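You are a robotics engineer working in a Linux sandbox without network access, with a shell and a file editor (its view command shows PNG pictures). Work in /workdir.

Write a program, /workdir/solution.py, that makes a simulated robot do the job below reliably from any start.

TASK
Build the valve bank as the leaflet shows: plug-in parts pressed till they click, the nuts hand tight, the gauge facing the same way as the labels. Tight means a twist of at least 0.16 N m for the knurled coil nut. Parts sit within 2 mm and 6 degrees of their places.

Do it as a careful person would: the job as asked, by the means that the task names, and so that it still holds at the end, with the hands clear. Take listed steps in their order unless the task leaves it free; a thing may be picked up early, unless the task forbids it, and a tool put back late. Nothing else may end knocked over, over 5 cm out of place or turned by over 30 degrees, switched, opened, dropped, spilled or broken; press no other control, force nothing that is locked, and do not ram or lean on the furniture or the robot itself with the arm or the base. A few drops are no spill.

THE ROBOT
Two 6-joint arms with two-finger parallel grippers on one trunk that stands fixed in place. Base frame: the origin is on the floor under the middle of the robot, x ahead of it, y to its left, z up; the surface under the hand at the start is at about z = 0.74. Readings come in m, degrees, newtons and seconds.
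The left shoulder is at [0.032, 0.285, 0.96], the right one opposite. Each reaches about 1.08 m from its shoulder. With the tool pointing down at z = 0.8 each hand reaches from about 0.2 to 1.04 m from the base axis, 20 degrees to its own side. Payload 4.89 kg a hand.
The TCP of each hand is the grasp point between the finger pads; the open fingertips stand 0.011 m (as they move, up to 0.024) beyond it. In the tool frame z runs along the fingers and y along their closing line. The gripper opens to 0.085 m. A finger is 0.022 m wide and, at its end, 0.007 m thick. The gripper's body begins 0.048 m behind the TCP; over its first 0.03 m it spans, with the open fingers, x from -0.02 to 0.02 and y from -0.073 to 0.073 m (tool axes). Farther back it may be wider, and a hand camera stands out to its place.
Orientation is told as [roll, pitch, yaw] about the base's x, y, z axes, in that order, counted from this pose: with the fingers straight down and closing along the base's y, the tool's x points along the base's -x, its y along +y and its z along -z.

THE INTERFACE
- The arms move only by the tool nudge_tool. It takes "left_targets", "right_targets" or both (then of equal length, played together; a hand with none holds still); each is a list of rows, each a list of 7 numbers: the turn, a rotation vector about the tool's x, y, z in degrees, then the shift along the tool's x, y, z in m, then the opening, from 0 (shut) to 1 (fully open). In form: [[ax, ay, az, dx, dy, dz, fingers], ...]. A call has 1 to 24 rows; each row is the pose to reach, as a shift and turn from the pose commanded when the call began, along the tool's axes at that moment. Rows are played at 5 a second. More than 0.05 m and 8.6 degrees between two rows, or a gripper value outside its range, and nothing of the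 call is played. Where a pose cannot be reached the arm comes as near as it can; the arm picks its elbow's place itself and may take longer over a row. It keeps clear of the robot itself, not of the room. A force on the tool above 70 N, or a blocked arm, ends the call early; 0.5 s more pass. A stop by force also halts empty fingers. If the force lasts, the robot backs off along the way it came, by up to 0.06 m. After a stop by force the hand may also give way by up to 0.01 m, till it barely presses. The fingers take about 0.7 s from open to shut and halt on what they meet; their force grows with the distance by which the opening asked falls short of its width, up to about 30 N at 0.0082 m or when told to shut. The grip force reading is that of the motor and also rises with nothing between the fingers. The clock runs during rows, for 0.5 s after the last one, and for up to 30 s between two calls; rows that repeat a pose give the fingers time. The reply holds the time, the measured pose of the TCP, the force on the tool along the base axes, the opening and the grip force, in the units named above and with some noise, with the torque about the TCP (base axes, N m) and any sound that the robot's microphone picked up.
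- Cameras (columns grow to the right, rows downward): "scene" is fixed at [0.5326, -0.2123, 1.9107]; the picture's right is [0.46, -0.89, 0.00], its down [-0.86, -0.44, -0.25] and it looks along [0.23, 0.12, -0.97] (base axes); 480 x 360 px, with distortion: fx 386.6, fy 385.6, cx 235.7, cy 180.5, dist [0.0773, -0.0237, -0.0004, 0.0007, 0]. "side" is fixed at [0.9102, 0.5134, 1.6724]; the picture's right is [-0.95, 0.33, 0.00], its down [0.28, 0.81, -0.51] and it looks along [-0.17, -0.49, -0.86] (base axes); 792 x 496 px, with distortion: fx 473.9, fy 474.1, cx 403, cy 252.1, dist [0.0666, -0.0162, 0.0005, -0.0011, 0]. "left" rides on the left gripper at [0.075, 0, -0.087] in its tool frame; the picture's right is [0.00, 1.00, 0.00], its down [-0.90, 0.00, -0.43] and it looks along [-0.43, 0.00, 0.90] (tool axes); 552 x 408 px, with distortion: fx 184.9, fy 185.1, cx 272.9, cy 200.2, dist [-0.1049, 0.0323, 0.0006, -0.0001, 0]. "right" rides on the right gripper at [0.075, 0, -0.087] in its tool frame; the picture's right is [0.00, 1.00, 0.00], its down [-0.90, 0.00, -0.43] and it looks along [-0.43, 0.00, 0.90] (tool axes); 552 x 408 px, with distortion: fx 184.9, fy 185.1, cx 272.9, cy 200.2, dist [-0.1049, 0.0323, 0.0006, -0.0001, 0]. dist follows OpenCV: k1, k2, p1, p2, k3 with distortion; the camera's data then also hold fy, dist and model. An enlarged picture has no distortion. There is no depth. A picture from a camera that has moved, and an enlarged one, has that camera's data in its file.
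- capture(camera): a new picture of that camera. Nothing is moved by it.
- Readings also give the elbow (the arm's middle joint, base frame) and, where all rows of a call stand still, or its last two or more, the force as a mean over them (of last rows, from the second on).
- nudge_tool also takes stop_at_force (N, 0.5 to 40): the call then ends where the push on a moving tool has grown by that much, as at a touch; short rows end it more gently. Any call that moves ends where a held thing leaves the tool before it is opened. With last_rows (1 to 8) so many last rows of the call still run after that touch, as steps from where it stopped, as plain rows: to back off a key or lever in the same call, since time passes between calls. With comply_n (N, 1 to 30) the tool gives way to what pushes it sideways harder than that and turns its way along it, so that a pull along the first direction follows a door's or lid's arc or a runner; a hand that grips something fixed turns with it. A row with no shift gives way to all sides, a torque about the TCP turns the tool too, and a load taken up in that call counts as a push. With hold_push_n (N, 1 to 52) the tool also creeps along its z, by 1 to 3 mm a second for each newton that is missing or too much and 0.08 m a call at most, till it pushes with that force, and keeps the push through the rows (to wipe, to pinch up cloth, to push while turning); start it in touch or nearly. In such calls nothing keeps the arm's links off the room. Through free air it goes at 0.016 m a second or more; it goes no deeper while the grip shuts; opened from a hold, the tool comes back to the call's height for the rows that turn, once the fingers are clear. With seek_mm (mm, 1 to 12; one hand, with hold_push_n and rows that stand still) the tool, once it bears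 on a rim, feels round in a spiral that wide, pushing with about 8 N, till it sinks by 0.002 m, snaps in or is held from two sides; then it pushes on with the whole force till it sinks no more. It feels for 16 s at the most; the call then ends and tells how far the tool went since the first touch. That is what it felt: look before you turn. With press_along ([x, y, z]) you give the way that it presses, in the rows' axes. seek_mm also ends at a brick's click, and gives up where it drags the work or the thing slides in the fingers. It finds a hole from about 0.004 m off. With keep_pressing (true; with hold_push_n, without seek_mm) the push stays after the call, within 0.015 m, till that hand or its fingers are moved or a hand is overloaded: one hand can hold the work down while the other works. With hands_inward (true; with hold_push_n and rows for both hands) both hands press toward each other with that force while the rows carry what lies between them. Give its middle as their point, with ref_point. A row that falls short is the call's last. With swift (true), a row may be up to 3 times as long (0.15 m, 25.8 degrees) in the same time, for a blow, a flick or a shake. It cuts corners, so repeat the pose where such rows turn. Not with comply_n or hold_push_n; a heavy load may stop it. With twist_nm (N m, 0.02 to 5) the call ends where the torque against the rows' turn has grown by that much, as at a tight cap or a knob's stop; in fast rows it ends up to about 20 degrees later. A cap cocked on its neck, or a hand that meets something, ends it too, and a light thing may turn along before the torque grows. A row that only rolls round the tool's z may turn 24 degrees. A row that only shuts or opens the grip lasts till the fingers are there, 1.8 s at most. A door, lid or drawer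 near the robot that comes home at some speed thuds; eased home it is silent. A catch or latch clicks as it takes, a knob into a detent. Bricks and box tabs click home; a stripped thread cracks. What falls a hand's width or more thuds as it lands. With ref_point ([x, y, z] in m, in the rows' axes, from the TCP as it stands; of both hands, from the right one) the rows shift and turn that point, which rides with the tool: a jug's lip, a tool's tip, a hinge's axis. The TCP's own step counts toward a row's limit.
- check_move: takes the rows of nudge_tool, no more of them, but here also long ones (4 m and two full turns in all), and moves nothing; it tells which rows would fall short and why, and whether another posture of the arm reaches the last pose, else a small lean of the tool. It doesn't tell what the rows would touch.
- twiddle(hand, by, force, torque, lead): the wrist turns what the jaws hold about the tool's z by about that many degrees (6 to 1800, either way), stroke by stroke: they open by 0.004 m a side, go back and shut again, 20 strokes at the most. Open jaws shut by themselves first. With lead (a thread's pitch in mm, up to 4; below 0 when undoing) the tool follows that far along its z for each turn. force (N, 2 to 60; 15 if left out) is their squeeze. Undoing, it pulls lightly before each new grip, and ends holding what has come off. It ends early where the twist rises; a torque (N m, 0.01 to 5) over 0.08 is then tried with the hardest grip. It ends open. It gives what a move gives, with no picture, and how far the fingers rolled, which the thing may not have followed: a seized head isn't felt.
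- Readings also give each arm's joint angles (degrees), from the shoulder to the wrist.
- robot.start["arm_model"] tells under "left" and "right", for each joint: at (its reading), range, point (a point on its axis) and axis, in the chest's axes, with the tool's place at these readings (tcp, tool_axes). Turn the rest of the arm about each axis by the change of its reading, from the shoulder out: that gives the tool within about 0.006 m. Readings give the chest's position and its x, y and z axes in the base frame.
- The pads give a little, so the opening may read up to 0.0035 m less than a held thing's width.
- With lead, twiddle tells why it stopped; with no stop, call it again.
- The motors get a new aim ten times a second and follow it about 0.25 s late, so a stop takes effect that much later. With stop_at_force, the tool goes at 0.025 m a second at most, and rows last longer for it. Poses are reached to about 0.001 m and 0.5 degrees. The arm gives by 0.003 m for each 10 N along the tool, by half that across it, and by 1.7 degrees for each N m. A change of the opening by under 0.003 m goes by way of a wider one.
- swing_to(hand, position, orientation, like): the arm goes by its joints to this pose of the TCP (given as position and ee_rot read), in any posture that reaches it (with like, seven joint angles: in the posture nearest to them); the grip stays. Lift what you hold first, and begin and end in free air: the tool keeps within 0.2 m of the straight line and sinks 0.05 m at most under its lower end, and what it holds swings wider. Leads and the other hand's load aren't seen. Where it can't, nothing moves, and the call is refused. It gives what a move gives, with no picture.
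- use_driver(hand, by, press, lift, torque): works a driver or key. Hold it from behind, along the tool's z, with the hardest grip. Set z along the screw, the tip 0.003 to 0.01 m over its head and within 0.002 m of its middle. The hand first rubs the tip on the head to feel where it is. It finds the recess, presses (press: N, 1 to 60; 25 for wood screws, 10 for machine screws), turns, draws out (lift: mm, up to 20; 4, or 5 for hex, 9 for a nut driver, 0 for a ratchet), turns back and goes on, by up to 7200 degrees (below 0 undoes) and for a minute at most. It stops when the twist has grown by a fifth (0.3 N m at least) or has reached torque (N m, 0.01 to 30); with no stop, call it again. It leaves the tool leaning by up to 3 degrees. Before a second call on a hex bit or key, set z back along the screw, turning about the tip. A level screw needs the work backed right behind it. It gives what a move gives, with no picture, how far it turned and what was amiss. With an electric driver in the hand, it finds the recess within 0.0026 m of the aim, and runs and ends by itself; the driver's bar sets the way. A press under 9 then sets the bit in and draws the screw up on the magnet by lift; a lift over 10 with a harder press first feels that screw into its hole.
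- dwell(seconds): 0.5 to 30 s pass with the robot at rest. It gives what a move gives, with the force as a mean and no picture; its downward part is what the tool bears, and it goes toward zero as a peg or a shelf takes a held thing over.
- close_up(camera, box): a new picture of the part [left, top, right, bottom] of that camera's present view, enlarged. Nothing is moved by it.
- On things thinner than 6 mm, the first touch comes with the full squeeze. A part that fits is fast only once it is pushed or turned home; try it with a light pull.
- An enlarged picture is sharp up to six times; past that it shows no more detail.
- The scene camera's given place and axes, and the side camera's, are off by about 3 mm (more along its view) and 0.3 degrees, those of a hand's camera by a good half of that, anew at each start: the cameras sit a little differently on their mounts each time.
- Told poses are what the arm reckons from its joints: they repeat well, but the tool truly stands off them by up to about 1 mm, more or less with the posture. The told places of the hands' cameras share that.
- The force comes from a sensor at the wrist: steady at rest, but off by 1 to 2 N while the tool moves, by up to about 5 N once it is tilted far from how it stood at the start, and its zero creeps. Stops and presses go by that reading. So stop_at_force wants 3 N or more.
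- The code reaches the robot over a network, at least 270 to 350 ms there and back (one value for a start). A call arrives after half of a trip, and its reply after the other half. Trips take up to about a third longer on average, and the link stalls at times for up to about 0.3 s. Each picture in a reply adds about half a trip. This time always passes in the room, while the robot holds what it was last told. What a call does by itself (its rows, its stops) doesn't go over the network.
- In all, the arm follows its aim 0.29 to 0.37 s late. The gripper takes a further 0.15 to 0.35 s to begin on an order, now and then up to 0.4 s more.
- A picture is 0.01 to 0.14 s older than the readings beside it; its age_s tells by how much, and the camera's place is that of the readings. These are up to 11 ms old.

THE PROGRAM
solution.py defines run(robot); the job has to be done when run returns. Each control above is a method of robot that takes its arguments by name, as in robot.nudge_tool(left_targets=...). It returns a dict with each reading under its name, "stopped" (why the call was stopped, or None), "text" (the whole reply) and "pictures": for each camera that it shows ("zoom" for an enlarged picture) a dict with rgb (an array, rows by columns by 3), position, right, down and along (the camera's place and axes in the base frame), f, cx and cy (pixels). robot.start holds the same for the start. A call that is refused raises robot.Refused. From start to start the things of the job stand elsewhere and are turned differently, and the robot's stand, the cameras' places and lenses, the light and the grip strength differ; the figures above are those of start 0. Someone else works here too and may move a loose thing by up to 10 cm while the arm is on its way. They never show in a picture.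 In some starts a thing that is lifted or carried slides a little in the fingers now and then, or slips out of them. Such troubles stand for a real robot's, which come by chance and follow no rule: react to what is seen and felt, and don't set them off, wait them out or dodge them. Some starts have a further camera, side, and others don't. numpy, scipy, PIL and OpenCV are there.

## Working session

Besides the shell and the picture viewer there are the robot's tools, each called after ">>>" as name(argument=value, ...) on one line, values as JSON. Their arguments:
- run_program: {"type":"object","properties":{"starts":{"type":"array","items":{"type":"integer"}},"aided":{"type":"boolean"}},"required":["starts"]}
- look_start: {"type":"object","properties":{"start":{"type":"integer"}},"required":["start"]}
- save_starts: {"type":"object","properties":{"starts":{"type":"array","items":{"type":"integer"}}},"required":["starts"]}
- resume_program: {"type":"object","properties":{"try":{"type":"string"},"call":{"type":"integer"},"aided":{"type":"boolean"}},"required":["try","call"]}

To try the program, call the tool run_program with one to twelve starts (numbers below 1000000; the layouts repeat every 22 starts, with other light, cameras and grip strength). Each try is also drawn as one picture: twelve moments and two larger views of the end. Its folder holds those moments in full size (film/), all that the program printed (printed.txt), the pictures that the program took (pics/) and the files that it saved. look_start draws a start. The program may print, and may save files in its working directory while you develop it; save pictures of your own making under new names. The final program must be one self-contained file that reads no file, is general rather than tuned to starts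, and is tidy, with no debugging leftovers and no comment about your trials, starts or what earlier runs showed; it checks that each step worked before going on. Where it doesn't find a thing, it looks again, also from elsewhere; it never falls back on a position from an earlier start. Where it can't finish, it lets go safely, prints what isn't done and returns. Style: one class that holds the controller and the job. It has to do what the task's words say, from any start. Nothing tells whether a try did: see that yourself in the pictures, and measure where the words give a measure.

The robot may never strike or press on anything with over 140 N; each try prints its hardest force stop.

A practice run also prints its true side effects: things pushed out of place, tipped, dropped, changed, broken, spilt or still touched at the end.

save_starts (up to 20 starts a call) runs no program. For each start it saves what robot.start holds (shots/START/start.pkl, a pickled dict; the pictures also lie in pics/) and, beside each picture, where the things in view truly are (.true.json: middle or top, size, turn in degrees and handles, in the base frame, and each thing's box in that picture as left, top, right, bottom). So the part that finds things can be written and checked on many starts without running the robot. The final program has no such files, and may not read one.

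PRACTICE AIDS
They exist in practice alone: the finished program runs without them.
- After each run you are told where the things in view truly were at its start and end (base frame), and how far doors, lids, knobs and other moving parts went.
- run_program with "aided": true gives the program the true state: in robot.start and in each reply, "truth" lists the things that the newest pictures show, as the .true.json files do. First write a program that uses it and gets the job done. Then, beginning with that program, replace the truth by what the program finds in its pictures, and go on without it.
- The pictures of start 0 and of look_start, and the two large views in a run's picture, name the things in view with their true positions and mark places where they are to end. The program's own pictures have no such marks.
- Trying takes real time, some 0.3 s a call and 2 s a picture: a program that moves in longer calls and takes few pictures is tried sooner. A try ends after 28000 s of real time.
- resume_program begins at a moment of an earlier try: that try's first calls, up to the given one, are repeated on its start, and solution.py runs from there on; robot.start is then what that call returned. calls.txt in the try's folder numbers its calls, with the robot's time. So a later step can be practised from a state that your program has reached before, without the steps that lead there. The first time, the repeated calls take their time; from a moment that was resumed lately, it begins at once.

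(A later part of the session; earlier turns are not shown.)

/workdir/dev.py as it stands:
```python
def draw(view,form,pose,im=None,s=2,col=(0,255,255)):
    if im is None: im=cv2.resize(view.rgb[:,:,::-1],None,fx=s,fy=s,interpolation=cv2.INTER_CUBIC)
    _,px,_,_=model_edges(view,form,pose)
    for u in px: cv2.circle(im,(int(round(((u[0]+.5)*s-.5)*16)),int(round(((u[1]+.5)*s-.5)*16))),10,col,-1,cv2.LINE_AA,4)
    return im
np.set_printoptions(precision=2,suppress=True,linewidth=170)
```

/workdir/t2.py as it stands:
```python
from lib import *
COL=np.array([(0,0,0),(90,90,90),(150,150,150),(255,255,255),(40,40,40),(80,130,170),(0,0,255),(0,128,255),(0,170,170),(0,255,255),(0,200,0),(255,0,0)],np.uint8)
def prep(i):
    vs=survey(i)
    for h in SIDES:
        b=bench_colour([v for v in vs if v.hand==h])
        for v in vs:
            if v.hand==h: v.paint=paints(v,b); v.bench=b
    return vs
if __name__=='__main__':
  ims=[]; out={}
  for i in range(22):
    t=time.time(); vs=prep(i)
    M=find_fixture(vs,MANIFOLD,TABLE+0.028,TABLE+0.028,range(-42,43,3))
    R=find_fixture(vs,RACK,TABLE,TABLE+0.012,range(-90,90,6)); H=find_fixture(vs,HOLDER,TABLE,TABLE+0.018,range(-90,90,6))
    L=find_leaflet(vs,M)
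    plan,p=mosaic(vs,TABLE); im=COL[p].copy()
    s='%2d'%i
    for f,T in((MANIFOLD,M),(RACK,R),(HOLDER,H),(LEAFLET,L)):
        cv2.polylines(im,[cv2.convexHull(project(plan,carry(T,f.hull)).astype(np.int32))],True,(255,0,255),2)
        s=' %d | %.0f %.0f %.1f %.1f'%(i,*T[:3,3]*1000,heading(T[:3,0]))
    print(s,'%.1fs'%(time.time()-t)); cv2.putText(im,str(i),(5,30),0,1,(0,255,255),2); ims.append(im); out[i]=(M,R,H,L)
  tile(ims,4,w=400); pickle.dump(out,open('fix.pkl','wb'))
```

```bash
cd /workdir && cat src/a_geom.py src/b_shapes.py src/c_arm.py
```

```text
"""Builds the valve bank of the leaflet: gaskets, valves, blanking block, coils, nuts, silencers, coupling, gauge.

Lengths are in metres and angles in degrees, except that shapes are drawn in millimetres. A pose is a 4 x 4 matrix.
"""
import re
from collections import Counter
from contextlib import suppress
from functools import lru_cache, partial
from itertools import product
from types import SimpleNamespace as Record

import cv2
import numpy as np
from scipy.spatial import ConvexHull
from scipy.spatial.transform import Rotation

MM = 1e-3
X, Y, Z = np.eye(3)


# ---------------------------------------------------------------- poses

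def shift(x=0.0, y=0.0, z=0.0):
    pose = np.eye(4)
    pose[:3, 3] = x, y, z
    return pose


def turn(axis, degrees=1):
    pose = np.eye(4)
    pose[:3, :3] = Rotation.from_rotvec(np.asarray(axis, float) * degrees, degrees=True).as_matrix()
    return pose


def frame(y, z, origin=(0, 0, 0)):
    """The pose with this z axis whose y axis is as near to y as it can be."""
    pose = shift(*origin)
    x = unit(np.cross(y, z))
    pose[:3, :3] = np.stack([x, np.cross(unit(z), x), unit(z)], 1)
    return pose


def inverse(pose):
    back = np.eye(4)
    back[:3, :3] = pose[:3, :3].T
    back[:3, 3] = -pose[:3, :3].T @ pose[:3, 3]
    return back


def carry(pose, points):
    return points @ pose[:3, :3].T + pose[:3, 3]


def moved(pose, offset):
    return shift(*offset) @ pose


def turned(pose, rotation, about=None):
    """The pose turned by a rotation vector in base axes about a point, by default its own origin."""
    about = pose[:3, 3] if about is None else about
    return shift(*about) @ turn(rotation) @ shift(*-about) @ pose


def rotation_between(a, b):
    """The rotation vector in base axes that turns pose a like pose b."""
    return Rotation.from_matrix(b[:3, :3] @ a[:3, :3].T).as_rotvec(degrees=True)


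def blend(a, b, share):
    return moved(turned(a, rotation_between(a, b) * share), (b - a)[:3, 3] * share)


def heading(vector):
    return np.degrees(np.arctan2(vector[..., 1], vector[..., 0]))


def toward(degrees):
    return np.array([np.cos(np.radians(degrees)), np.sin(np.radians(degrees)), 0])


def wrap(degrees, period=360):
    return (degrees + period / 2) % period - period / 2


def length(vector):
    return np.linalg.norm(vector, axis=-1)


def unit(vector):
    return np.asarray(vector) / (length(vector)[..., None] + 1e-12)


def angle_of(cosine):
    return np.degrees(np.arccos(np.clip(cosine, -1, 1)))


# ---------------------------------------------------------------- shapes

def circle(radius, z, x=0, y=0, sides=32):
    angle = np.linspace(0, 2 * np.pi, sides, endpoint=False)
    return np.stack([x + radius * np.cos(angle), y + radius * np.sin(angle), np.full(sides, z)], 1)


def rectangle(half_x, half_y, z, x=0, y=0, radius=0):
    angles = np.radians([0, 30, 60, 90] if radius else [0])
    return np.array([(x + sx * (half_x - radius) + radius * np.cos(angle + k * np.pi / 2),
                      y + sy * (half_y - radius) + radius * np.sin(angle + k * np.pi / 2), z)
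                     for k, (sx, sy) in enumerate([(1, 1), (-1, 1), (-1, -1), (1, -1)]) for angle in angles])


def lathe(*profile, x=0, y=0, sides=32):
    return np.vstack([circle(radius, z, x, y, sides) for radius, z in profile])


def slab(half_x, half_y, low, high, radius=0, bevel=0):
    levels = [(bevel, low), (0, low + bevel), (0, high - bevel), (bevel, high)]
    return np.vstack([rectangle(half_x - cut, half_y - cut, z, radius=max(radius - cut, 0)) for cut, z in levels])


def box(xs, ys, zs):
    return np.array(list(product(xs, ys, zs)), float)


def along_x(corners, z):
    """Lays a solid that was drawn along z along x, at the height z."""
    return corners[:, [2, 0, 1]] + [0, 0, z]


def edge_samples(corners, hull):
    """Ends, face normals and sharpness of each edge of a convex solid."""
    normals = hull.equations[:, :3]
    return [(*corners[np.intersect1d(hull.simplices[face], hull.simplices[other])], normals[face], normals[other],
             normals[face] @ normals[other] < 0.3)
            for face, others in enumerate(hull.neighbors) for other in others[others > face]
            if normals[face] @ normals[other] < 0.9999]


def skin_samples(corners, hull, spacing):
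    """Evenly spread points on a convex solid, each followed by the normal there."""
    samples = []
    for face, plane in zip(corners[hull.simplices], hull.equations):
        steps = int(length(face - np.roll(face, 1, 0)).max() / spacing * 1.5) + 1
        shares = np.array([(a, b, steps - a - b) for a in range(steps + 1) for b in range(steps + 1 - a)]) / steps
        samples.append(np.hstack([shares @ face, np.tile(plane[:3], (len(shares), 1))]))
    samples = np.vstack(samples)
    return samples[np.unique(np.round(samples[:, :3] / spacing), axis=0, return_index=True)[1]]


def shape(*solids, marks=(), bores=(), spacing=1.0):
    """A rigid thing made of (colour, corners) convex solids, with samples of its edges and skin.

    marks are flat outlines that show on it, bores the places of its holes along z.
    """
    made = Record(colours=[colour for colour, _ in solids], bores=np.reshape(bores, (-1, 2)) * MM, corners=[], planes=[])
    edges, skin = [], []
    for number, (_, corners) in enumerate(solids):
        hull = ConvexHull(corners)
        made.corners.append(corners[hull.vertices] * MM)
        made.planes.append(np.unique(hull.equations.round(5), axis=0) * [1, 1, 1, MM])
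        edges += edge_samples(corners, hull)
        skin.append(np.pad(skin_samples(corners, hull, 2.5 * spacing), ((0, 0), (0, 1)), constant_values=number))
    for outline in marks:
        normal = unit(np.cross(outline[1] - outline[0], outline[2] - outline[1]))
        edges += [(a, b, normal, normal, True) for a, b in zip(outline, np.roll(outline, -1, 0))]
    samples = []
    for a, b, first, second, sharp in edges:
        count = int(np.ceil(length(b - a) / spacing))
        samples += [(*(a + (b - a) * (k + 0.5) / count) * MM, *unit(b - a), *first, *second, sharp,
                     length(b - a) / count / spacing) for k in range(count)]
    samples, skin = np.array(samples), np.vstack(skin)
    made.points, made.tangents, made.first, made.second = np.split(samples[:, :12], 4, axis=1)
    made.sharp, made.weights = samples[:, 12] > 0, samples[:, 13]
    skin = skin[depth_in(made, skin[:, :3] * MM + skin[:, 3:6] * 0.2 * MM) < 0]
    made.skin, made.normals, made.solid = skin[:, :3] * MM, skin[:, 3:6], skin[:, 6].astype(int)
    made.hull = np.vstack(made.corners)
    made.middle = (made.hull.min(0) + made.hull.max(0)) / 2
    made.radius = length(made.hull - made.middle).max()
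    return made


def depth_in(form, points):
    """How deep the points lie inside the shape; below zero outside."""
    return -np.min([(points @ planes[:, :3].T + planes[:, 3]).max(-1) for planes in form.planes], 0)


def hides(form, points, eye, margin):
    """Which points lie behind the shape, grown by the margin, as seen from the eye, all in the shape's frame."""
    hidden = np.zeros(len(points), bool)
    for planes in form.planes:
        if (planes[:, :3] @ eye + planes[:, 3]).max() < 0.01:
            continue
        depth = points @ planes[:, :3].T + planes[:, 3] - margin
        rate = (eye - points) @ planes[:, :3].T
        crossing = -depth / np.where(np.abs(rate) < 1e-12, 1e-12, rate)
        enters = np.where(rate < 0, crossing, 0).max(1)
        leaves = np.where(rate >= 0, crossing, 1).min(1)
        hidden |= np.maximum(enters, 0) < np.minimum(leaves, 1)
    return hidden


# ---------------------------------------------------------------- the things of the job

STEM = ("brass", lathe((2.9, 0), (3.9, 1.2), (3.9, 11)))
STATIONS = {"red": 87, "blue": 29, "green": -29, "dark": -87}
PORTS = [(22, -148), (-22, -148), (-24, 146), (18, 146)]
PINS = [(-14, 0), (14, 0)]


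def manifold_shape():
    pins = [(x, y) for x, _ in PINS for y in STATIONS.values()]
    labels = [(colour, box((-43.5, -36.5), (y - 17, y + 17), (0, 0.1))) for colour, y in STATIONS.items()]
    plates = [(colour, box((-45.1, -45), (y - 20, y + 20), (-19.5, -6.7))) for colour, y in STATIONS.items()]
    return shape(("metal", slab(45, 180, -26, 0, 4, 0.9)), *labels, *plates,
                 *[("brass", lathe((3.9, 0), (3.9, 9.5), (2.6, 11), x=x, y=y, sides=24)) for x, y in pins],
                 marks=[circle(1.85, 11, x, y, 16) for x, y in pins], bores=PORTS, spacing=1.5)


def valve_shape(colour):
    fittings = [("brass", along_x(lathe((6.3, side * a), (6.3, side * b), sides=6)[:, [1, 0, 2]], 15))
                for side in (-1, 1) for a, b in ((26, 29), (32.5, 36))]
    return shape((colour, slab(26, 15, 0, 26, 2, 0.6)), ("metal", lathe((5, 26), (5, 55))),
                 ("metal", lathe((4, 55), (4, 65.5), (2.8, 67))), *fittings, bores=PINS)


TABLE = 0.74
MANIFOLD = manifold_shape()
RACK = shape(("wood", slab(35, 110, 0, 8)),
             *[("wood", box((-27, 27), (y - 8, y + 8), (8, 17))) for y in (-84, -28, 28, 84)], spacing=2)
RACK.weights[RACK.points[:, 2] > 8.01 * MM] = 1e-6  # The gaskets cover its ribs.
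HOLDER = shape(("wood", slab(65, 90, 0, 18, 3)), spacing=2)
LEAFLET = shape(("white", np.array([(x, y, z) for y in (-210, 210) for x, z in ((0, 0), (160, 0), (160, 268))])),
                spacing=4)
SHAPES = {
    "gasket": shape(("orange", slab(27, 16, 0, 3, 4)), bores=PINS,
                    marks=[circle(4.63, z, x, sides=24)[::way] for x, _ in PINS for z, way in ((3, 1), (0, -1))]),
    **{colour + " valve": valve_shape(colour) for colour in ("red", "blue", "green")},
    "blanking block": shape(("dark", slab(26, 15, 0, 16, 2, 0.6)), bores=PINS,
                            marks=[circle(radius, z, x, sides=16)[::way] for x, _ in PINS
                                   for radius, z, way in ((3, 16, 1), (4.6, 0, -1))]),
    "coil": shape(("dark", lathe((15, 0), (16, 1), (16, 8.5))), ("metal", lathe((16.15, 8.5), (16.15, 21))),
                  ("dark", lathe((16, 21), (16, 29), (15, 30))), bores=[(0, 0)]),
    "nut": shape(("yellow", lathe((12.55, 0), (13.15, 0.6), (13.15, 11.4), (12.55, 12))), bores=[(0, 0)],
                 marks=[circle(5.4, 12), circle(5.4, 0)[::-1]]),
    "silencer": shape(STEM, ("brass", lathe((9.1, 11), (9.1, 18), sides=6)),
                      ("orange", lathe((7.45, 18), (7.45, 30.2), (5.1, 42), (4.1, 43)))),
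    "coupling": shape(STEM, ("brass", lathe((9.3, 11), (9.3, 19.7), sides=6)), ("metal", lathe((7.15, 19.7), (7.15, 32))),
                      ("red", lathe((7, 32), (7, 35.7))), marks=[circle(3.1, 35.7)]),
    "gauge": shape(STEM, ("brass", lathe((7, 11), (7, 22), sides=6)),
                   ("dark", along_x(lathe((19.1, -8.1), (20.9, -6.6), (20.9, 13), (20.3, 13.7)), 42)),
                   ("white", along_x(lathe((18.6, -8.3), (18.6, -8.1)), 42))),
}


# ---------------------------------------------------------------- the arms and grippers

SIDES = {"left": 1, "right": -1}
DOWN = np.diag([-1.0, 1, -1, 1])
CAMERA = shift(0.0751, 0, -0.0874) @ turn(Y, -25.52) @ turn(Z, 90)
FULL_GAP = 0.0853
SHOULDER = np.array([0.06, 0.42, 0.96])
UPPER_ARM, FOREARM, WRIST_ASIDE, WRIST_AHEAD, WRIST_TO_TCP = 0.425, 0.392, 0.134, 0.1, 0.242


def tip_reach(gap):
    """How far the fingertips stand beyond the TCP at this opening."""
    return np.sqrt(0.0575 ** 2 - (0.037 - (FULL_GAP - gap) / 2) ** 2) - 0.0332


def pad_solids(gap):
    inner, tip = gap / 2 / MM, tip_reach(gap) / MM
    outline = [(11, tip - 37.4)] + [(5.9 + 5.1 * np.cos(a), tip - 5.1 + 5.1 * np.sin(a)) for a in np.linspace(0, np.pi / 2, 5)]
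    return [("dark", np.array([(way * x, side * y, z) for y in (inner, inner + 6.55) for way in (-1, 1) for x, z in outline]))
            for side in (-1, 1)]


@lru_cache(maxsize=None)
def gripper(gap_mm):
    """The gripper with its camera, in the tool frame."""
    inner, tip = gap_mm / 2, tip_reach(gap_mm * MM) / MM
    elbow_y, elbow_z = np.interp(gap_mm, (0, 34, 85), (55, 61, 66)), np.interp(gap_mm, (0, 34, 85), (-66, -74, -90))
    finger = [(11, [(inner, tip), (inner + 7, tip), (inner, tip - 38), (inner + 7, tip - 38)]),
              (8, [(inner + 7, tip - 5), (inner + 12.5, tip - 8), (inner + 7, tip - 40), (inner + 13.5, tip - 40)]),
              (13.5, [(inner + 7, tip - 38), (inner + 28, tip - 46), (inner + 32, tip - 52), (inner + 7, tip - 54),
                      (elbow_y + 7, elbow_z + 3), (elbow_y + 5, elbow_z - 7), (30, -90)]),
              (19.5, [(inner + 1, tip - 41), (inner + 12, tip - 39), (inner + 14, tip - 47), (7, -80), (19, -86)])]
    solids = [np.array([(x, side * y, z) for x in (-half, half) for y, z in outline])
              for half, outline in finger for side in (-1, 1)]
    solids += [np.vstack([box((-16, 16), (-21, 21), (-48,)), box((-20, 20), (-42, 42), (-78, -98))]),
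               lathe((38, -96), (40, -200), sides=12), box((-58, -30), (-19, 19), (-82, -126)),
               np.array([(x, y, z) for y in (-22, 22) for x, z in ((65, -92), (87, -82), (100, -108), (77, -120))]),
               box((36, 70), (-8, 8), (-102, -129))]
    return shape(*[("dark", corners) for corners in solids], spacing=2.8)


def posture(hand, poses):
    """How the arm stands for each of the tool poses, with its elbow up."""
    side = SIDES[hand]
    shoulder = SHOULDER * [1, side, 1]
    axis = poses[..., :3, 2]
    wrist = poses[..., :3, 3] - WRIST_TO_TCP * axis
    away = wrist - shoulder
    swing = np.radians(heading(away)) + side * np.arcsin(np.minimum(WRIST_ASIDE / length(away[..., :2]), 1))
    ahead = np.stack([np.cos(swing), np.sin(swing), np.zeros_like(swing)], -1)
    aside = np.cross(Z, ahead)
    outward = unit(np.cross(axis, aside))
    reach = wrist - WRIST_AHEAD * outward - shoulder
    span = np.hypot((reach * ahead).sum(-1), reach[..., 2])
    bend = angle_of((span ** 2 - UPPER_ARM ** 2 - FOREARM ** 2) / (2 * UPPER_ARM * FOREARM))
    rise = np.arctan2(reach[..., 2], (reach * ahead).sum(-1)) + np.radians(bend) * FOREARM / (UPPER_ARM + FOREARM)
    elbow = shoulder + UPPER_ARM * (np.cos(rise)[..., None] * ahead + np.sin(rise)[..., None] * Z)
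    roll = np.degrees(np.arctan2((poses[..., :3, 1] * outward).sum(-1), -(poses[..., :3, 0] * outward).sum(-1)))
    return Record(bend=bend, roll=roll, lean=90 - angle_of((axis * aside).sum(-1)), wrist=wrist, outward=outward,
                  knuckle=shoulder + reach, outer=side * aside, elbow=elbow, ahead=ahead)


def reachable(hand, poses, least_bend=14):
    arm = posture(hand, poses)
    return (arm.bend > least_bend) & (arm.bend < 150) & (np.abs(arm.roll) < 170) & (np.abs(arm.lean) < 62)


def with_roll(hand, pose, roll):
    """The pose rolled about the tool's axis till the arm's last joint stands at this angle."""
    return pose @ turn(Z, roll - posture(hand, pose).roll)
```

```bash
cd /workdir && cat src/c_kinds.py src/d_view.py; cat hooks.py; cat sv.py t10.py
```

```text
# ---------------------------------------------------------------- how the parts lie and how they are held

def grips(closings, width, point, reach, leans, cost=0, aside=0, approach=-Z, sink=0):
    """Ways to hold a part, as tool poses in its frame.

    The fingers close along one of the closings on the point and reach so far beyond it. They come along the approach,
    leaning about the closing line; a leaning finger's lower corner is moved aside, toward the point. With sink, they
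    go so much deeper if they can, till they brush what the part lies on.
    """
    made = []
    for closing, lean in product([way * closing for closing in closings for way in (1, -1)],
                                 sorted({way * lean for lean in leans for way in (1, -1)})):
        centre = frame(closing, approach if abs(closing @ approach) < 0.9 else X, point * MM) @ turn(Y, lean)
        offset = shift(aside * MM * np.clip(lean / 20, -1, 1), 0, reach * MM - tip_reach(width * MM))
        made.append(Record(pose=centre @ offset, centre=centre, width=width * MM, cost=cost, sink=sink * MM))
    return made


def spare_grips(kind):
    """Grips from all sides on each span of a part, for when it lies so that the usual ones won't do."""
    points = np.vstack([SHAPES[kind].skin, SHAPES[kind].points])
    for (closings, width, point), aside in product(KINDS[kind].spans, (0, 4, -4, 7, -7)):
        for grip in grips(closings, width, point, 4.5, LEANS_ALL_ROUND, 1.5 + abs(aside) / 7, aside):
            x, y, z = carry(inverse(grip.pose), points).T
            grip.width = 2 * np.abs(y[(np.abs(x) < 0.012) & (z < tip_reach(grip.width) + MM)]).max()
            if grip.width < (width + 4.5) * MM:
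                yield grip


def squared(pose, grip):
    """A part's pose in the tool frame once the closing fingers have centred it and set it square between them."""
    centre = inverse(grip.pose) @ grip.centre
    error = inverse(centre) @ pose @ grip.centre
    kept = shift(error[0, 3], 0, error[2, 3]) @ turn(Y, rotation_between(np.eye(4), error)[1])
    return centre @ kept @ inverse(grip.centre)


def gasket_grips():
    """The fingers reach a little past a gasket's underside or, where it lies on something, go down till they brush that."""
    made = []
    for closing, width, point, cost in [(Y, 32, 0 * X, 0), (X, 54, 0 * X, 0.4), (Y, 32, 15 * X, 0.6), (Y, 32, -15 * X, 0.6),
                                        (X, 54, 9 * Y, 0.8), (X, 54, -9 * Y, 0.8)]:
        made += grips([closing], width, point + 4.1 * Z, 5.1, LEANS, cost, 5.9)
        for lean in LEANS[:5]:
            corner = toward(lean) @ (5.1, 11 - 5.9 * min(lean / 20, 1), 0)
            made += grips([closing], width, point + (corner + 0.6) * Z, 5.1, [lean], cost + 1.5 + lean / 20, 5.9,
                          sink=corner - 3.9)
    return made


def block_grips():
    spans = [(Y, 30, 0 * X, 0), (X, 52, 0 * X, 0), (Y, 30, 17 * X, 1), (Y, 30, -17 * X, 1),
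             (X, 52, 9 * Y, 1), (X, 52, -9 * Y, 1)]
    return [grip for closing, width, point, cost in spans
            for grip in grips([closing], width, point + 9 * Z, 5, LEANS + (135, 180), cost, 6)]


def valve_grips():
    return (grips([Y], 30, 19 * Z, 7, LEANS) + grips([Y], 30, 22 * Z, 6, LEANS[:3], 0.15)
            + grips([Y], 30, 13 * Z, 7, (90,), 0.5) + grips([X], 72, 15 * Z, 6, LEANS + (90,), 1)
            + grips(ROUND, 10, 45 * Z, 6, LEANS, 1))


def stem_grips(width, height):
    return (grips(ROUND, width, height * Z, 7, LEANS[:3]) + grips(ROUND, width, height * Z, 5, LEANS[3:5])
            + grips(ROUND, width, (height + 1) * Z, 4, LEANS[5:], 0.3)
            + grips(ROUND, width, (height + 2) * Z, 4.5, (36, 45, 135), 0.4, -6.5)
            + grips(ROUND, width, (height + 3.5) * Z, 4.5, (90,), 0.6))


def gauge_grips():
    diameters = [turn(X, slope)[:3, 1] for slope in (0, 15, -15, 25, -25, 35, -35)]
    return (grips(diameters, 41.8, DIAL, 5, (0, 12, 24, 36, 45, 54), approach=X)
            + grips(diameters, 41.8, DIAL, 5, (0, 24, 36, 45, 54), approach=-X)
            + grips([X], 21.8, DIAL, 8, LEANS + (65, 90))
            + grips([Z], 62.9, 31.4 * Z, 6, (0, 12, 24, 36, 45), 0.5, approach=X))


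def nut_grips(closings, leans):
    return grips(closings, NUT_WIDTH / MM, 7.5 * Z, 4.5, leans, aside=6.5)


def kind_of_part(paints, rests, symmetry, entry, top, ways, spans, clicks=True, reversible=False):
    """What the job needs to know of a kind of part.

    rests: each side on which it may lie, with the angle after which it looks the same again as it turns on the bench.
    symmetry: that angle at its seat. entry: how high above its seat it begins to go on. top: the height of its top
    and the opening of the fingers that press on it. ways: its usual grips. spans: the closings, width and point of
    each place where the fingers can close on it. A reversible part fits either way up.
    """
    return Record(paints=paints, rests=rests, symmetry=symmetry, entry=entry * MM, top=top, grips=ways, spans=spans,
                  clicks=clicks, reversible=reversible)


ROUND = [toward(angle) for angle in range(0, 180, 15)]
LEANS = (0, 6, 12, 20, 28, 36, 45, 54)
LEANS_ALL_ROUND = (0, 12, 24, 36, 45, 54, 66, 78, 90, 102, 114, 126, 135, 144, 156, 168, 180)
STANDS, FLAT, LIES = (-Z, 1), (-Z, 180), (Y, 360)
NUT_WIDTH, DIAL = 26 * MM, 2.8 * X + 42 * Z
KINDS = {
    "gasket": kind_of_part(["orange"], [FLAT], 180, 11, (3, 0), gasket_grips(), [], clicks=False, reversible=True),
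    **{colour + " valve": kind_of_part(
        [colour], [FLAT, LIES], 180, 8, (26, 14), valve_grips(),
        [([X], 72, 15 * Z), (ROUND[::2], 10, 45 * Z), *[([Y], 30, x * X + 18 * Z) for x in (-16, 0, 16)],
         *[([Z], 26, x * X + 13 * Z) for x in (-19, 19)]]) for colour in ("red", "blue", "green")},
    "blanking block": kind_of_part(
        ["dark"], [FLAT, LIES, (X, 360)], 180, 8, (16, 0), block_grips(),
        [*[([X], 52, y * Y + 8 * Z) for y in (-7, 0, 7)],
         *[([closing], width, x * X + 8 * Z) for closing, width in ((Y, 30), (Z, 16)) for x in (-16, 0, 16)]]),
    "coil": kind_of_part(
        ["dark"], [STANDS, LIES], 15, 41, (30, 14), grips(ROUND, 32, 18 * Z, 7, LEANS),
        [(ROUND, 32, 20 * Z), ([Z], 30, 15 * Z)], clicks=False, reversible=True),
    "nut": kind_of_part(
        ["yellow"], [STANDS, LIES], 15, 11, (12, 8), nut_grips(ROUND, LEANS),
        [(ROUND, 26, 8.5 * Z), ([Z], 12, 6 * Z)], clicks=False, reversible=True),
    "silencer": kind_of_part(
        ["orange"], [STANDS, LIES], 60, 11, (43, 0), stem_grips(14.9, 27), [(ROUND, 14.9, 28 * Z), ([Z], 43, 21.5 * Z)]),
    "coupling": kind_of_part(
        ["red"], [STANDS, LIES, (Z, 1)], 60, 11, (35.7, 0), stem_grips(14.7, 28.5),
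        [(ROUND, 14.7, 29.5 * Z), (ROUND[::2], 16.1, 17.5 * Z), ([Z], 35.7, 17.85 * Z)]),
    "gauge": kind_of_part(
        ["white", "dark"], [(X, 360), (-X, 360), ((0, 0.91, -0.42), 360), ((0, -0.91, -0.42), 360)], 360, 11, (62.9, 0),
        gauge_grips(), [([X], 21.8, DIAL), ([turn(X, slope)[:3, 1] for slope in range(-45, 46, 15)], 41.8, DIAL),
                        ([Z], 62.9, 31.4 * Z)]),
}
STEPS = [(kind, shift(x * MM, y * MM, z * MM) @ turn(Z, yaw)) for kinds, places, z, yaw in [
    (["gasket"] * 4, [(0, y) for y in STATIONS.values()], 0, 0),
    (["red valve", "blue valve", "green valve", "blanking block"], [(0, y) for y in STATIONS.values()], 3, 0),
    (["coil"] * 3, [(0, y) for y in STATIONS.values()], 29, 0),
    (["nut"] * 3, [(0, y) for y in STATIONS.values()], 59, 0),
    (["silencer", "silencer", "coupling"], PORTS[:3], -11, 30),
    (["gauge"], PORTS[3:], -11, 0)] for kind, (x, y) in zip(kinds, places)]


def topmost(step):
    """The steps up to this one whose parts lie on top and can pass a push on to a latch, the nearest to it first."""
    tops = {tuple(seat[:2, 3]): number for number, (kind, seat) in enumerate(STEPS[:step + 1]) if kind != "gasket"}
    return sorted(tops.values(), key=lambda number: length((STEPS[number][1] - STEPS[step][1])[:2, 3]))


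# ---------------------------------------------------------------- pictures

def camera_pose(picture):
    return frame(picture["down"], picture["along"], picture["position"])


def make_view(picture, pose):
    """An enlarged picture, which has no distortion, taken from the pose."""
    rgb = np.asarray(picture["rgb"])
    tone = cv2.GaussianBlur(np.log(rgb.astype(np.float32) + 40), (0, 0), 0.8)
    brightness = tone.mean(2, keepdims=True)
    return Record(pose=pose, eye=pose[:3, 3], rgb=rgb, size=np.array(rgb.shape[1::-1]), blockers=[],
                  focal=np.array([picture["f"], picture.get("fy", picture["f"])]),
                  centre=np.array([picture["cx"], picture["cy"]]), tone=0.8 * brightness + 2.2 * (tone - brightness))


def project(view, points):
    local = (points - view.pose[:3, 3]) @ view.pose[:3, :3]
    return local[..., :2] / np.maximum(local[..., 2:], MM) * view.focal + view.centre


def in_picture(view, pixels, border=0):
    return ((pixels >= border) & (pixels < view.size - 1 - border)).all(-1)


def unblocked(view, points, margin=1.2 * MM):
    clear = np.ones(len(points), bool)
    for form, pose in view.blockers:
        back = inverse(pose)
        clear &= ~hides(form, carry(back, points), carry(back, view.eye), margin)
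    return clear


def model_edges(view, form, pose):
    """The shape's outlines and sharp edges as they would show: points, pixels, normals in the picture, weights."""
    eye = carry(inverse(pose), view.eye)
    sight = eye - form.points
    first, second = (form.first * sight).sum(1) > 0, (form.second * sight).sum(1) > 0
    index = np.flatnonzero((first != second) | (first & form.sharp))
    index = index[in_picture(view, project(view, carry(pose, form.points[index])), 4)]
    index = index[~hides(form, form.points[index], eye, -0.15 * MM)]
    index = index[unblocked(view, carry(pose, form.points[index]))]
    points = carry(pose, form.points[index])
    pixels = project(view, points)
    along = project(view, points + form.tangents[index] @ pose[:3, :3].T * 1e-4) - pixels
    across_sight = length(np.cross(form.tangents[index], unit(sight[index])))
    return points, pixels, unit(along[:, ::-1] * [1, -1]), form.weights[index] * across_sight


def picture_edges(view, pixels, normals, reach):
    """How far along each normal the picture's nearest clear edge lies, and how much it counts (0 to 1)."""
    steps = np.arange(-int(reach) - 3, int(reach) + 4)
    line = pixels[:, None] + steps[:, None] * normals[:, None]
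    side = normals[:, None, ::-1] * [1, -1]
    profile = sum(cv2.remap(view.tone, (line + k * side).astype(np.float32), None, cv2.INTER_LINEAR,
                            borderMode=cv2.BORDER_REPLICATE) for k in (-1.5, 0, 1.5)) / 3
    slope = length(profile[:, 2:] - profile[:, :-2]) / 2
    a, b, c = slope[:, :-2], slope[:, 1:-1], slope[:, 2:]
    merit = np.where((b >= a) & (b > c), b * np.exp(-0.5 * (steps[2:-2] / reach) ** 2), 0)
    best = merit.argmax(1)
    a, b, c, merit = (values[np.arange(len(best)), best] for values in (a, b, c, merit))
    offset = steps[2:-2][best] + np.clip(0.5 * (a - c) / np.minimum(a - 2 * b + c, -1e-6), -0.5, 0.5)
    return offset, np.clip((np.where(merit > 0, b, 0) - 0.02) / 0.05, 0, 1)


def best_of(fits):
    """Of (pose, merit) pairs, the one with the highest merit."""
    return max(fits, key=lambda found: found[1])


def fit(views, form, pose, spread, axes=np.eye(4), reaches=(10, 6, 4, 3, 2, 2)):
    """Moves the pose till the shape's edges lie on those of the pictures.

    spread is how far it may be off along and about the given axes (mm and degrees). Returns the pose and the share
    of its edges that were found.
    """
    freedom = np.kron(np.eye(2), axes[:3, :3].T) * np.array(spread, float)[:, None]
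    total, share = np.zeros(6), 0.0
    for reach in reaches:
        pivot = carry(pose, form.middle)
        rates, offsets, strengths, weights = [], [], [], []
        for view in views:
            points, pixels, normals, weight = model_edges(view, form, pose)
            if len(points):
                motion = freedom[:, None, :3] * MM + np.cross(np.radians(freedom[:, None, 3:]), points - pivot)
                rates.append(((project(view, points + motion * 1e-3) - pixels) * normals).sum(-1).T * 1e3)
                offset, strength = picture_edges(view, pixels, normals, reach)
                offsets.append(offset), strengths.append(strength), weights.append(weight)
        if not rates:
            return pose, 0.0
        rates, offsets, strengths, weights = map(np.concatenate, (rates, offsets, strengths, weights))
        step = np.zeros(6)
        for _ in range(6):
            trust = weights * strengths / (1 + ((offsets - rates @ step) / (reach / 3)) ** 2) / (2 * reach)
            step = np.linalg.solve(rates.T @ (rates * trust[:, None]) + np.eye(6), rates.T @ (trust * offsets) - total)
        total += step
        change = step @ freedom
        pose = moved(turned(pose, change[3:], pivot), change[:3] * MM)
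        share = (weights * np.sqrt(strengths) * (np.abs(offsets - rates @ step) < 1.5)).sum() / weights.sum()
    return pose, share

# ======== development hooks
import pickle,time,traceback,sys,os
np.set_printoptions(precision=1,suppress=True,linewidth=200)
NAMES={id(v):k for k,v in SHAPES.items()}; NAMES.update({id(MANIFOLD):'manifold',id(RACK):'rack',id(HOLDER):'holder',id(LEAFLET):'leaflet'}); FITLOG=open('fits.pkl','wb')
LOG=open('log.txt','w'); DEV=Record(n=0,calls=0,last=None,chaos=0,drops=Counter(),t0=time.time())
def log(*a): print(*a,file=LOG,flush=True)
def draw(view,form,pose,s=1.5,im=None):
    if im is None: im=cv2.resize(view.rgb[:,:,::-1],None,fx=s,fy=s,interpolation=cv2.INTER_CUBIC)
    for u in model_edges(view,form,pose)[1]: cv2.circle(im,(int(round(((u[0]+.5)*s-.5)*16)),int(round(((u[1]+.5)*s-.5)*16))),10,(0,255,255),-1,cv2.LINE_AA,4)
    return im
def hook(name):
    def deco(f):
        old=getattr(Assembler,name); setattr(Assembler,name,lambda s,*a,**k:f(old,s,*a,**k)); return f
    return deco
def callers(n):
    f=sys._getframe(2); who=[]
    while f and len(who)<n:
        if f.f_code.co_name[0] not in '_<' and f.f_code.co_name not in('play','call','best_of'): who.append(f.f_code.co_name)
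        f=f.f_back
    return who
def dump(s,name,**more):
    state={k:v for k,v in vars(s).items() if k not in('robot','lenses','fixtures','reading')}
    state['reading']={k:v for k,v in s.reading.items() if k!='pictures'}
    state['fixtures']=[(NAMES[id(f)],p) for f,p in s.fixtures]
    state['lenses']={h:{k:(v if k!='rgb' else np.zeros(v.shape[:2]+(0,))) for k,v in L.items()} for h,L in s.lenses.items()}
    pickle.dump({**state,**more},open('%s%04d.pkl'%(name,DEV.calls),'wb'))
@hook('call')
def _(old,s,control,**k):
    old(s,control,**k); DEV.calls+=1; r=s.reading; h=s.hand
    log('  #%d %.0fs'%(DEV.calls,r['time']),'<'.join(callers(3)),h[0],np.array(r[h+'_position'])*1000,np.array(r[h+'_ee_rot']),'F',np.array(r[h+'_wrist_force']),'Tz',r[h+'_ft_torque'][2],'gap %.1f'%(r[h+'_finger_gap']*1000),r[h+'_gripper_force'],r.get('heard') or '',(r['stopped'] or '')[:110])
@hook('look')
def _(old,s,*a):
    v=old(s,*a); DEV.calls+=1; v.n=DEV.calls; v.gap=s.sense('finger_gap'); return v
_fit=fit
def fit(views,form,pose,spread,axes=np.eye(4),reaches=(10,6,4,3,2,2)):
    T,q=_fit(views,form,pose,spread,axes,reaches)
    if len(views)==1 and not hasattr(views[0],'paint') and hasattr(views[0],'n'):
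        v=views[0]; name=NAMES.get(id(form),'pads'); key=(v.n,name)
        if DEV.last is None or DEV.last[0]!=key:
            pickle.dump(dict(n=v.n,name=name,pose=v.pose,tool=v.tool,focal=v.focal,centre=v.centre,gap=v.gap,hand=v.hand,who=callers(5),
                blockers=[(NAMES.get(id(f),'gripper'),p) for f,p in v.blockers],start=pose,spread=spread,axes=axes,reaches=reaches,got=T,share=q),FITLOG); FITLOG.flush()
        if DEV.last is None or DEV.last[0]!=key or q>DEV.last[1]:
            DEV.last=(key,q)
            if name not in('manifold','pads') or q<0.7: cv2.imwrite('o%04d_%s.jpg'%(v.n,name.replace(' ','')),draw(v,form,T))
            log('    fit#%d'%v.n,name,'%.2f'%q,T[:3,3]*1000,'d',(carry(T,form.middle)-carry(pose,form.middle))*1000,rotation_between(pose,T))
    return T,q
@hook('take')
def _(old,s,m):
    dump(s,'state')
    a,b=m.source@m.grip.pose,m.target.pose@m.grip.pose
    log('TAKE after #%d'%DEV.calls,m.part.kind+'T'*m.part.tumbled,m.hand,m.source[:3,3]*1000,'->',m.target.pose[:3,3]*1000,'seat' if m.target.seat else 'stop','tilt %.0f>%.0f w%.0f gc%.1f'%(angle_of(-a[2,2]),angle_of(-b[2,2]),m.grip.width*1000,m.grip.cost),'slack',m.taking*1000,m.leaving*1000,'cost %.2f'%m.cost,m.moves)
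    return old(s,m)
@hook('make_room')
def _(old,s,p):
    dump(s,'state'); log('ROOM #%d'%DEV.calls,p.kind); return old(s,p)
@hook('height_in_seat')
def _(old,s,*a):
    r=old(s,*a); log('HEIGHT',STEPS[a[0]][0],round(r*1000,1),'due',s.clicks_due); return r
@hook('follow_slip')
def _(old,s,*k):
    a=s.load.pose; r=old(s,*k); b=s.load.pose; m=SHAPES[s.load.kind].middle
    if a is not b: log('SLIP',k,s.load.kind,(carry(b,m)-carry(a,m))*1000,rotation_between(a,b))
    return r
@hook('twist_about')
def _(old,s,p):
    r=old(s,p); log('    twist %.3f'%r); return r
@hook('held_fast')
def _(old,s):
    r=old(s); log('FAST',r); return r
def brief(s,p):
    L=inverse(s.manifold)@p.pose; m=SHAPES[p.kind].middle
    return '%s%s %s up%s m%.2f'%(p.kind,'T'*p.tumbled,(carry(L,m)*1000).round().astype(int).tolist(),L[:3,2].round(2).tolist(),p.merit)
@hook('search')
def _(old,s,views):
    dump(s,'search',views=[dict(n=v.n,pose=v.pose,tool=v.tool,focal=v.focal,centre=v.centre,gap=v.gap,hand=v.hand) for v in views])
    before=list(s.loose); t=time.time(); old(s,views)
    new=[p for p in s.loose if all(q.kind!=p.kind or length((q.pose-p.pose)[:3,3])>0.003 for q in before)]
    log('SEARCH #%d'%DEV.calls,len(views),'views %.0fs'%(time.time()-t),'new:',[brief(s,p) for p in new],'low:',[brief(s,p) for p in s.loose if p.merit<0.55 and all(p is not q for q in new)],'missing',s.missing())
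    if len(views)<8:
        ims=[]
        for v in views[:5]:
            im=draw(v,SHAPES['nut'],shift(z=-9),1)
            for p in new: draw(v,SHAPES[p.kind],p.pose,1,im)
            ims.append(im)
        if ims: cv2.imwrite('r%04d.jpg'%DEV.calls,np.hstack(ims))
@hook('withdraw')
def _(old,s):
    log('WITHDRAW'); return old(s)
@hook('complete')
def _(old,s,step):
    log('STEP %d'%(step+1),STEPS[step][0],'#%d real %.0fs'%(DEV.calls,time.time()-DEV.t0)); return old(s,step)
_print=print
def print(*a,**k):
    _print(*a,**k)
    if not k: _print('TROUBLE #%d'%DEV.calls,*a,file=LOG,flush=True)
"""re-run a logged search with the present code"""
from rp import *
exec(compile(open('/workdir/src/g_job.py').read(),'g_job','exec'))
def state(run,n,name='search'):
    d=pickle.load(open(f'/workdir/runs/{run}/{name}{n:04d}.pkl','rb')); s=Assembler.__new__(Assembler); vars(s).update(d)
    s.fixtures=[(FORMS[k],p) for k,p in d['fixtures']]; vs=[]
    for v in d.get('views',[]):
        w=view_of(Record(run=run,blockers=[('gripper',v['tool'])],**v)); w.paint=paints(w,s.bench[w.hand]); w.n=v['n']; vs.append(w)
    return s,vs
def brief(s,p):
    L=inverse(s.manifold)@p.pose; m=SHAPES[p.kind].middle
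    return '%s%s %s up%s m%.2f'%(p.kind,'T'*p.tumbled,(carry(L,m)*1000).round().astype(int).tolist(),(L[:3,2].round(2)+0).tolist(),p.merit)
def crop(v,point,form=None,pose=None,half=60,out=300):
    c=project(v,point); k=out/(2*half); A=np.array([[k,0,out/2-k*c[0]],[0,k,out/2-k*c[1]]])
    im=cv2.warpAffine(np.ascontiguousarray(v.rgb[:,:,::-1]),A,(out,out),flags=cv2.INTER_CUBIC)
    if form is not None:
        for u in model_edges(v,form,pose)[1]: cv2.circle(im,tuple(int(x) for x in (A@[*u,1])*16),9,(255,255,0),-1,cv2.LINE_AA,4)
    return im
def one(arg):
    run,n=arg.split(':'); s,vs=state(run if '_' in run else '018_start'+run,int(n)); before=list(s.loose); t=time.time(); s.search(vs)
    kind=STEPS[s.fitted][0]
    new=[p for p in s.loose if all(q.kind!=p.kind or length((q.pose-p.pose)[:3,3])>0.007 for q in before)]
    print(arg,kind,'%.0fs'%(time.time()-t),[brief(s,p) for p in new],s.missing() or '',flush=True)
    p=([p for p in new if p.kind==kind] or new or [None])[0]
    if p is None: return [crop(v,s.suspects[-1],half=150) for v in vs[:5]]
    return [crop(v,carry(p.pose,SHAPES[p.kind].middle),SHAPES[p.kind],p.pose) for v in (vs*2)[:5]]
if __name__=='__main__':
    from multiprocessing import Pool
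    cv2.setNumThreads(1)
    with Pool(2) as p: r=p.map(one,sys.argv[1:],1)
    sheet(sum(r,[]),5)
from sv import *
import lib,sv,cProfile,pstats
G=spot.__globals__; J=G['judge']; seen=[]
def judge2(*a):
    p=J(*a); seen.append(p); return p
G['judge']=judge2
def go(arg):
    run,n=arg.split(':'); s,vs=state('018_start'+run,int(n)); seen.clear()
    pr=cProfile.Profile(); pr.runcall(s.search,vs); kind=STEPS[s.fitted][0]; out=[arg+' judged %d'%len(seen)]; done=[]
    for p in sorted([p for p in seen if p.kind==kind and length((p.pose[:3,3]-s.suspects[-1])[:2])<0.12],key=lambda p:-p.merit):
        if all(length((p.pose-q.pose)[:3,3])>0.002 or p.tumbled!=q.tumbled or abs(p.pose[:3,2]@q.pose[:3,2])<0.99 for q in done) and len(done)<4:
            done.append(p); out.append('   %s ov %.1f'%(brief(s,p),1000*max(overlap(*things_of([p]),o) for o in s.fixed())))
    st=pstats.Stats(pr).stats; out.append('   '+' '.join('%s %.0f'%(k[2],v[3]) for k,v in st.items() if v[3]>2 and 'src' in k[0]))
    print('\n'.join(out),flush=True)
from multiprocessing import Pool
cv2.setNumThreads(1)
with Pool(2) as p: p.map(go,sys.argv[1:],1)
```

```bash
cd /workdir && export OMP_NUM_THREADS=1 OPENBLAS_NUM_THREADS=1; cat rp.py lib.py; ls runs | tail -20; for r in runs/018_*; do echo $r $(ls $r | grep '^search' | tr '\n' ' '); done; cat t4.py
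```

```text
from lib import *
import pickle,glob,json
FORMS={**SHAPES,'manifold':MANIFOLD,'rack':RACK,'holder':HOLDER,'leaflet':LEAFLET}
def records(run):
    out=[]
    with open(f'/workdir/runs/{run}/fits.pkl','rb') as f:
        while True:
            try: r=Record(**pickle.load(f)); r.run=run; out.append(r)
            except EOFError: return out
@lru_cache(maxsize=None)
def picmap(run):
    calls=[int(l.split()[0]) for l in open(f'/workdir/runs/{run}/calls.txt') if 'close_up' in l]
    fs=sorted(glob.glob(f'/workdir/runs/{run}/pics/*zoom.png'),key=lambda f:int(f.split('/')[-1].split('_')[0]))
    return dict(zip(calls,fs))
def view_of(r):
    rgb=cv2.imread(picmap(r.run)[r.n])[:,:,::-1]
    v=make_view(dict(rgb=rgb,f=r.focal[0],fy=r.focal[1],cx=r.centre[0],cy=r.centre[1]),r.pose)
    v.tool=r.tool; v.hand=r.hand
    v.blockers=[(FORMS[n] if n!='gripper' else gripper(round(r.gap/MM)),p) for n,p in r.blockers]
    return v
def draw(view,form,pose,s=1.5):
    im=cv2.resize(view.rgb[:,:,::-1],None,fx=s,fy=s,interpolation=cv2.INTER_CUBIC)
    for u in model_edges(view,form,pose)[1]: cv2.circle(im,(int(round(((u[0]+.5)*s-.5)*16)),int(round(((u[1]+.5)*s-.5)*16))),10,(0,255,255),-1,cv2.LINE_AA,4)
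    return im
def sheet(ims,cols,out='/workdir/v.png'):
    while len(ims)%cols: ims.append(ims[0]*0)
    cv2.imwrite(out,np.vstack([np.hstack(ims[i:i+cols]) for i in range(0,len(ims),cols)]))
def runs(pat): return [p.split('/')[-1] for p in sorted(glob.glob(f'/workdir/runs/{pat}*'))]
np.set_printoptions(precision=2,suppress=True,linewidth=200)
import glob,pickle,sys,time,os
for f in sorted(glob.glob('/workdir/src/[a-f]_*.py')): exec(compile(open(f).read(),f,'exec'))
exec(open('/workdir/dev.py').read())
from util import truth
def survey(i):
    out=[]
    for d in pickle.load(open(glob.glob(f'/workdir/runs/01[34]_start{i}/survey.pkl')[0],'rb')):
        v=make_view(d['pic'],d['pose']); v.tool=d['tool']; v.hand=d['hand']; v.blockers=[(gripper(85),d['tool'])]; out.append(v)
    return out
def tile(ims,cols,path='/workdir/v.png',w=None):
    ims=list(ims)
    if w: ims=[cv2.resize(i,(w,int(w*i.shape[0]/i.shape[1])),interpolation=cv2.INTER_AREA) for i in ims]
    ims=[cv2.resize(i,ims[0].shape[1::-1]) for i in ims]
    while len(ims)%cols: ims.append(ims[0]*0)
    cv2.imwrite(path,np.vstack([np.hstack(ims[i:i+cols]) for i in range(0,len(ims),cols)]))
def ortho_of(vs,z=0.74,res=0.002,get=lambda v:v.rgb):
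    xs=np.arange(1.25,0.5,-res); ys=np.arange(0.62,-0.92,-res)
    P=np.stack([*np.meshgrid(xs,ys,indexing='ij'),np.full((len(xs),len(ys)),z)],-1)
    best=np.full(P.shape[:2],9.); out=np.zeros(P.shape,np.uint8)
    for v in vs:
        px=project(v,P); ok=in_picture(v,px)&(px[...,1]<v.size[1]-45); d=np.where(ok,length((P-v.eye)[...,:2]),9)
        im=cv2.remap(get(v),px.astype(np.float32),None,cv2.INTER_LINEAR); m=d<best; out[m]=im[m]; best=np.minimum(best,d)
    return out
016_start0
016_start12
016_start13
016_start21
016_start3
016_start5
017_start22
017_start25
017_start35
017_start43
018_start23
018_start24
018_start26
018_start28
018_start29
018_start32
018_start34
018_start38
018_start42
018_start47
runs/018_start23 search0059.pkl search0106.pkl search0174.pkl search0205.pkl search0256.pkl
runs/018_start24 search0096.pkl search0134.pkl search0164.pkl search0188.pkl
runs/018_start26 search0062.pkl search0128.pkl
runs/018_start28 search0117.pkl search0151.pkl search0202.pkl search0256.pkl
runs/018_start29 search0134.pkl search0187.pkl search0284.pkl search0326.pkl search0350.pkl search0414.pkl search0440.pkl search0485.pkl search0647.pkl search0713.pkl search0780.pkl search0806.pkl
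runs/018_start32 search0075.pkl search0136.pkl search0182.pkl search0205.pkl search0318.pkl
runs/018_start34 search0059.pkl search0083.pkl
runs/018_start38 search0061.pkl
runs/018_start42 search0061.pkl search0071.pkl
runs/018_start47 search0095.pkl search0193.pkl search0250.pkl search0282.pkl
from t2 import *
FIX=pickle.load(open('fix.pkl','rb'))
ALL=['gasket']*4+['red valve','blue valve','green valve','blanking block']+['coil']*3+['nut']*3+['silencer']*2+['coupling','gauge']
NAME={'gasket':'valve gasket','blanking block':'blanking block','coil':'solenoid coil','nut':'knurled coil nut','coupling':'supply coupling','gauge':'manifold gauge'}
def one(i):
    t=time.time(); vs=prep(i); fixed=list(zip((MANIFOLD,RACK,HOLDER,LEAFLET),FIX[i]))
    parts=spot(vs,ALL,fixed); T=truth(i); s=''; worst=0
    for p in parts:
        c=carry(p.pose,SHAPES[p.kind].middle)
        if p.kind=='silencer': e=0
        else: e=min([length(np.array(x['centre'])-c) for x in T if x['name']==NAME.get(p.kind,'plug-in valve')] or [9])*1000
        up=p.pose[2,2]
        if p.tumbled or e>3 or p.merit<0.4 or (up<0.99 and not(p.kind=='gauge' and p.pose[2,0]<-0.99)): s+=' [%s %.2f%s e%.0f up%.1f]'%(p.kind,p.merit,'T'*p.tumbled,e,up)
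    print(i,len(parts),'%.0fs'%(time.time()-t),s,flush=True)
    return [(p.kind,p.pose) for p in parts]
if __name__=='__main__':
    from multiprocessing import Pool
    cv2.setNumThreads(1)
    ids=[int(a) for a in sys.argv[1:]] or list(range(22))
    with Pool(2) as p: R=p.map(one,ids,1)
    if len(ids)==22: pickle.dump(R,open('parts.pkl','wb'))
```

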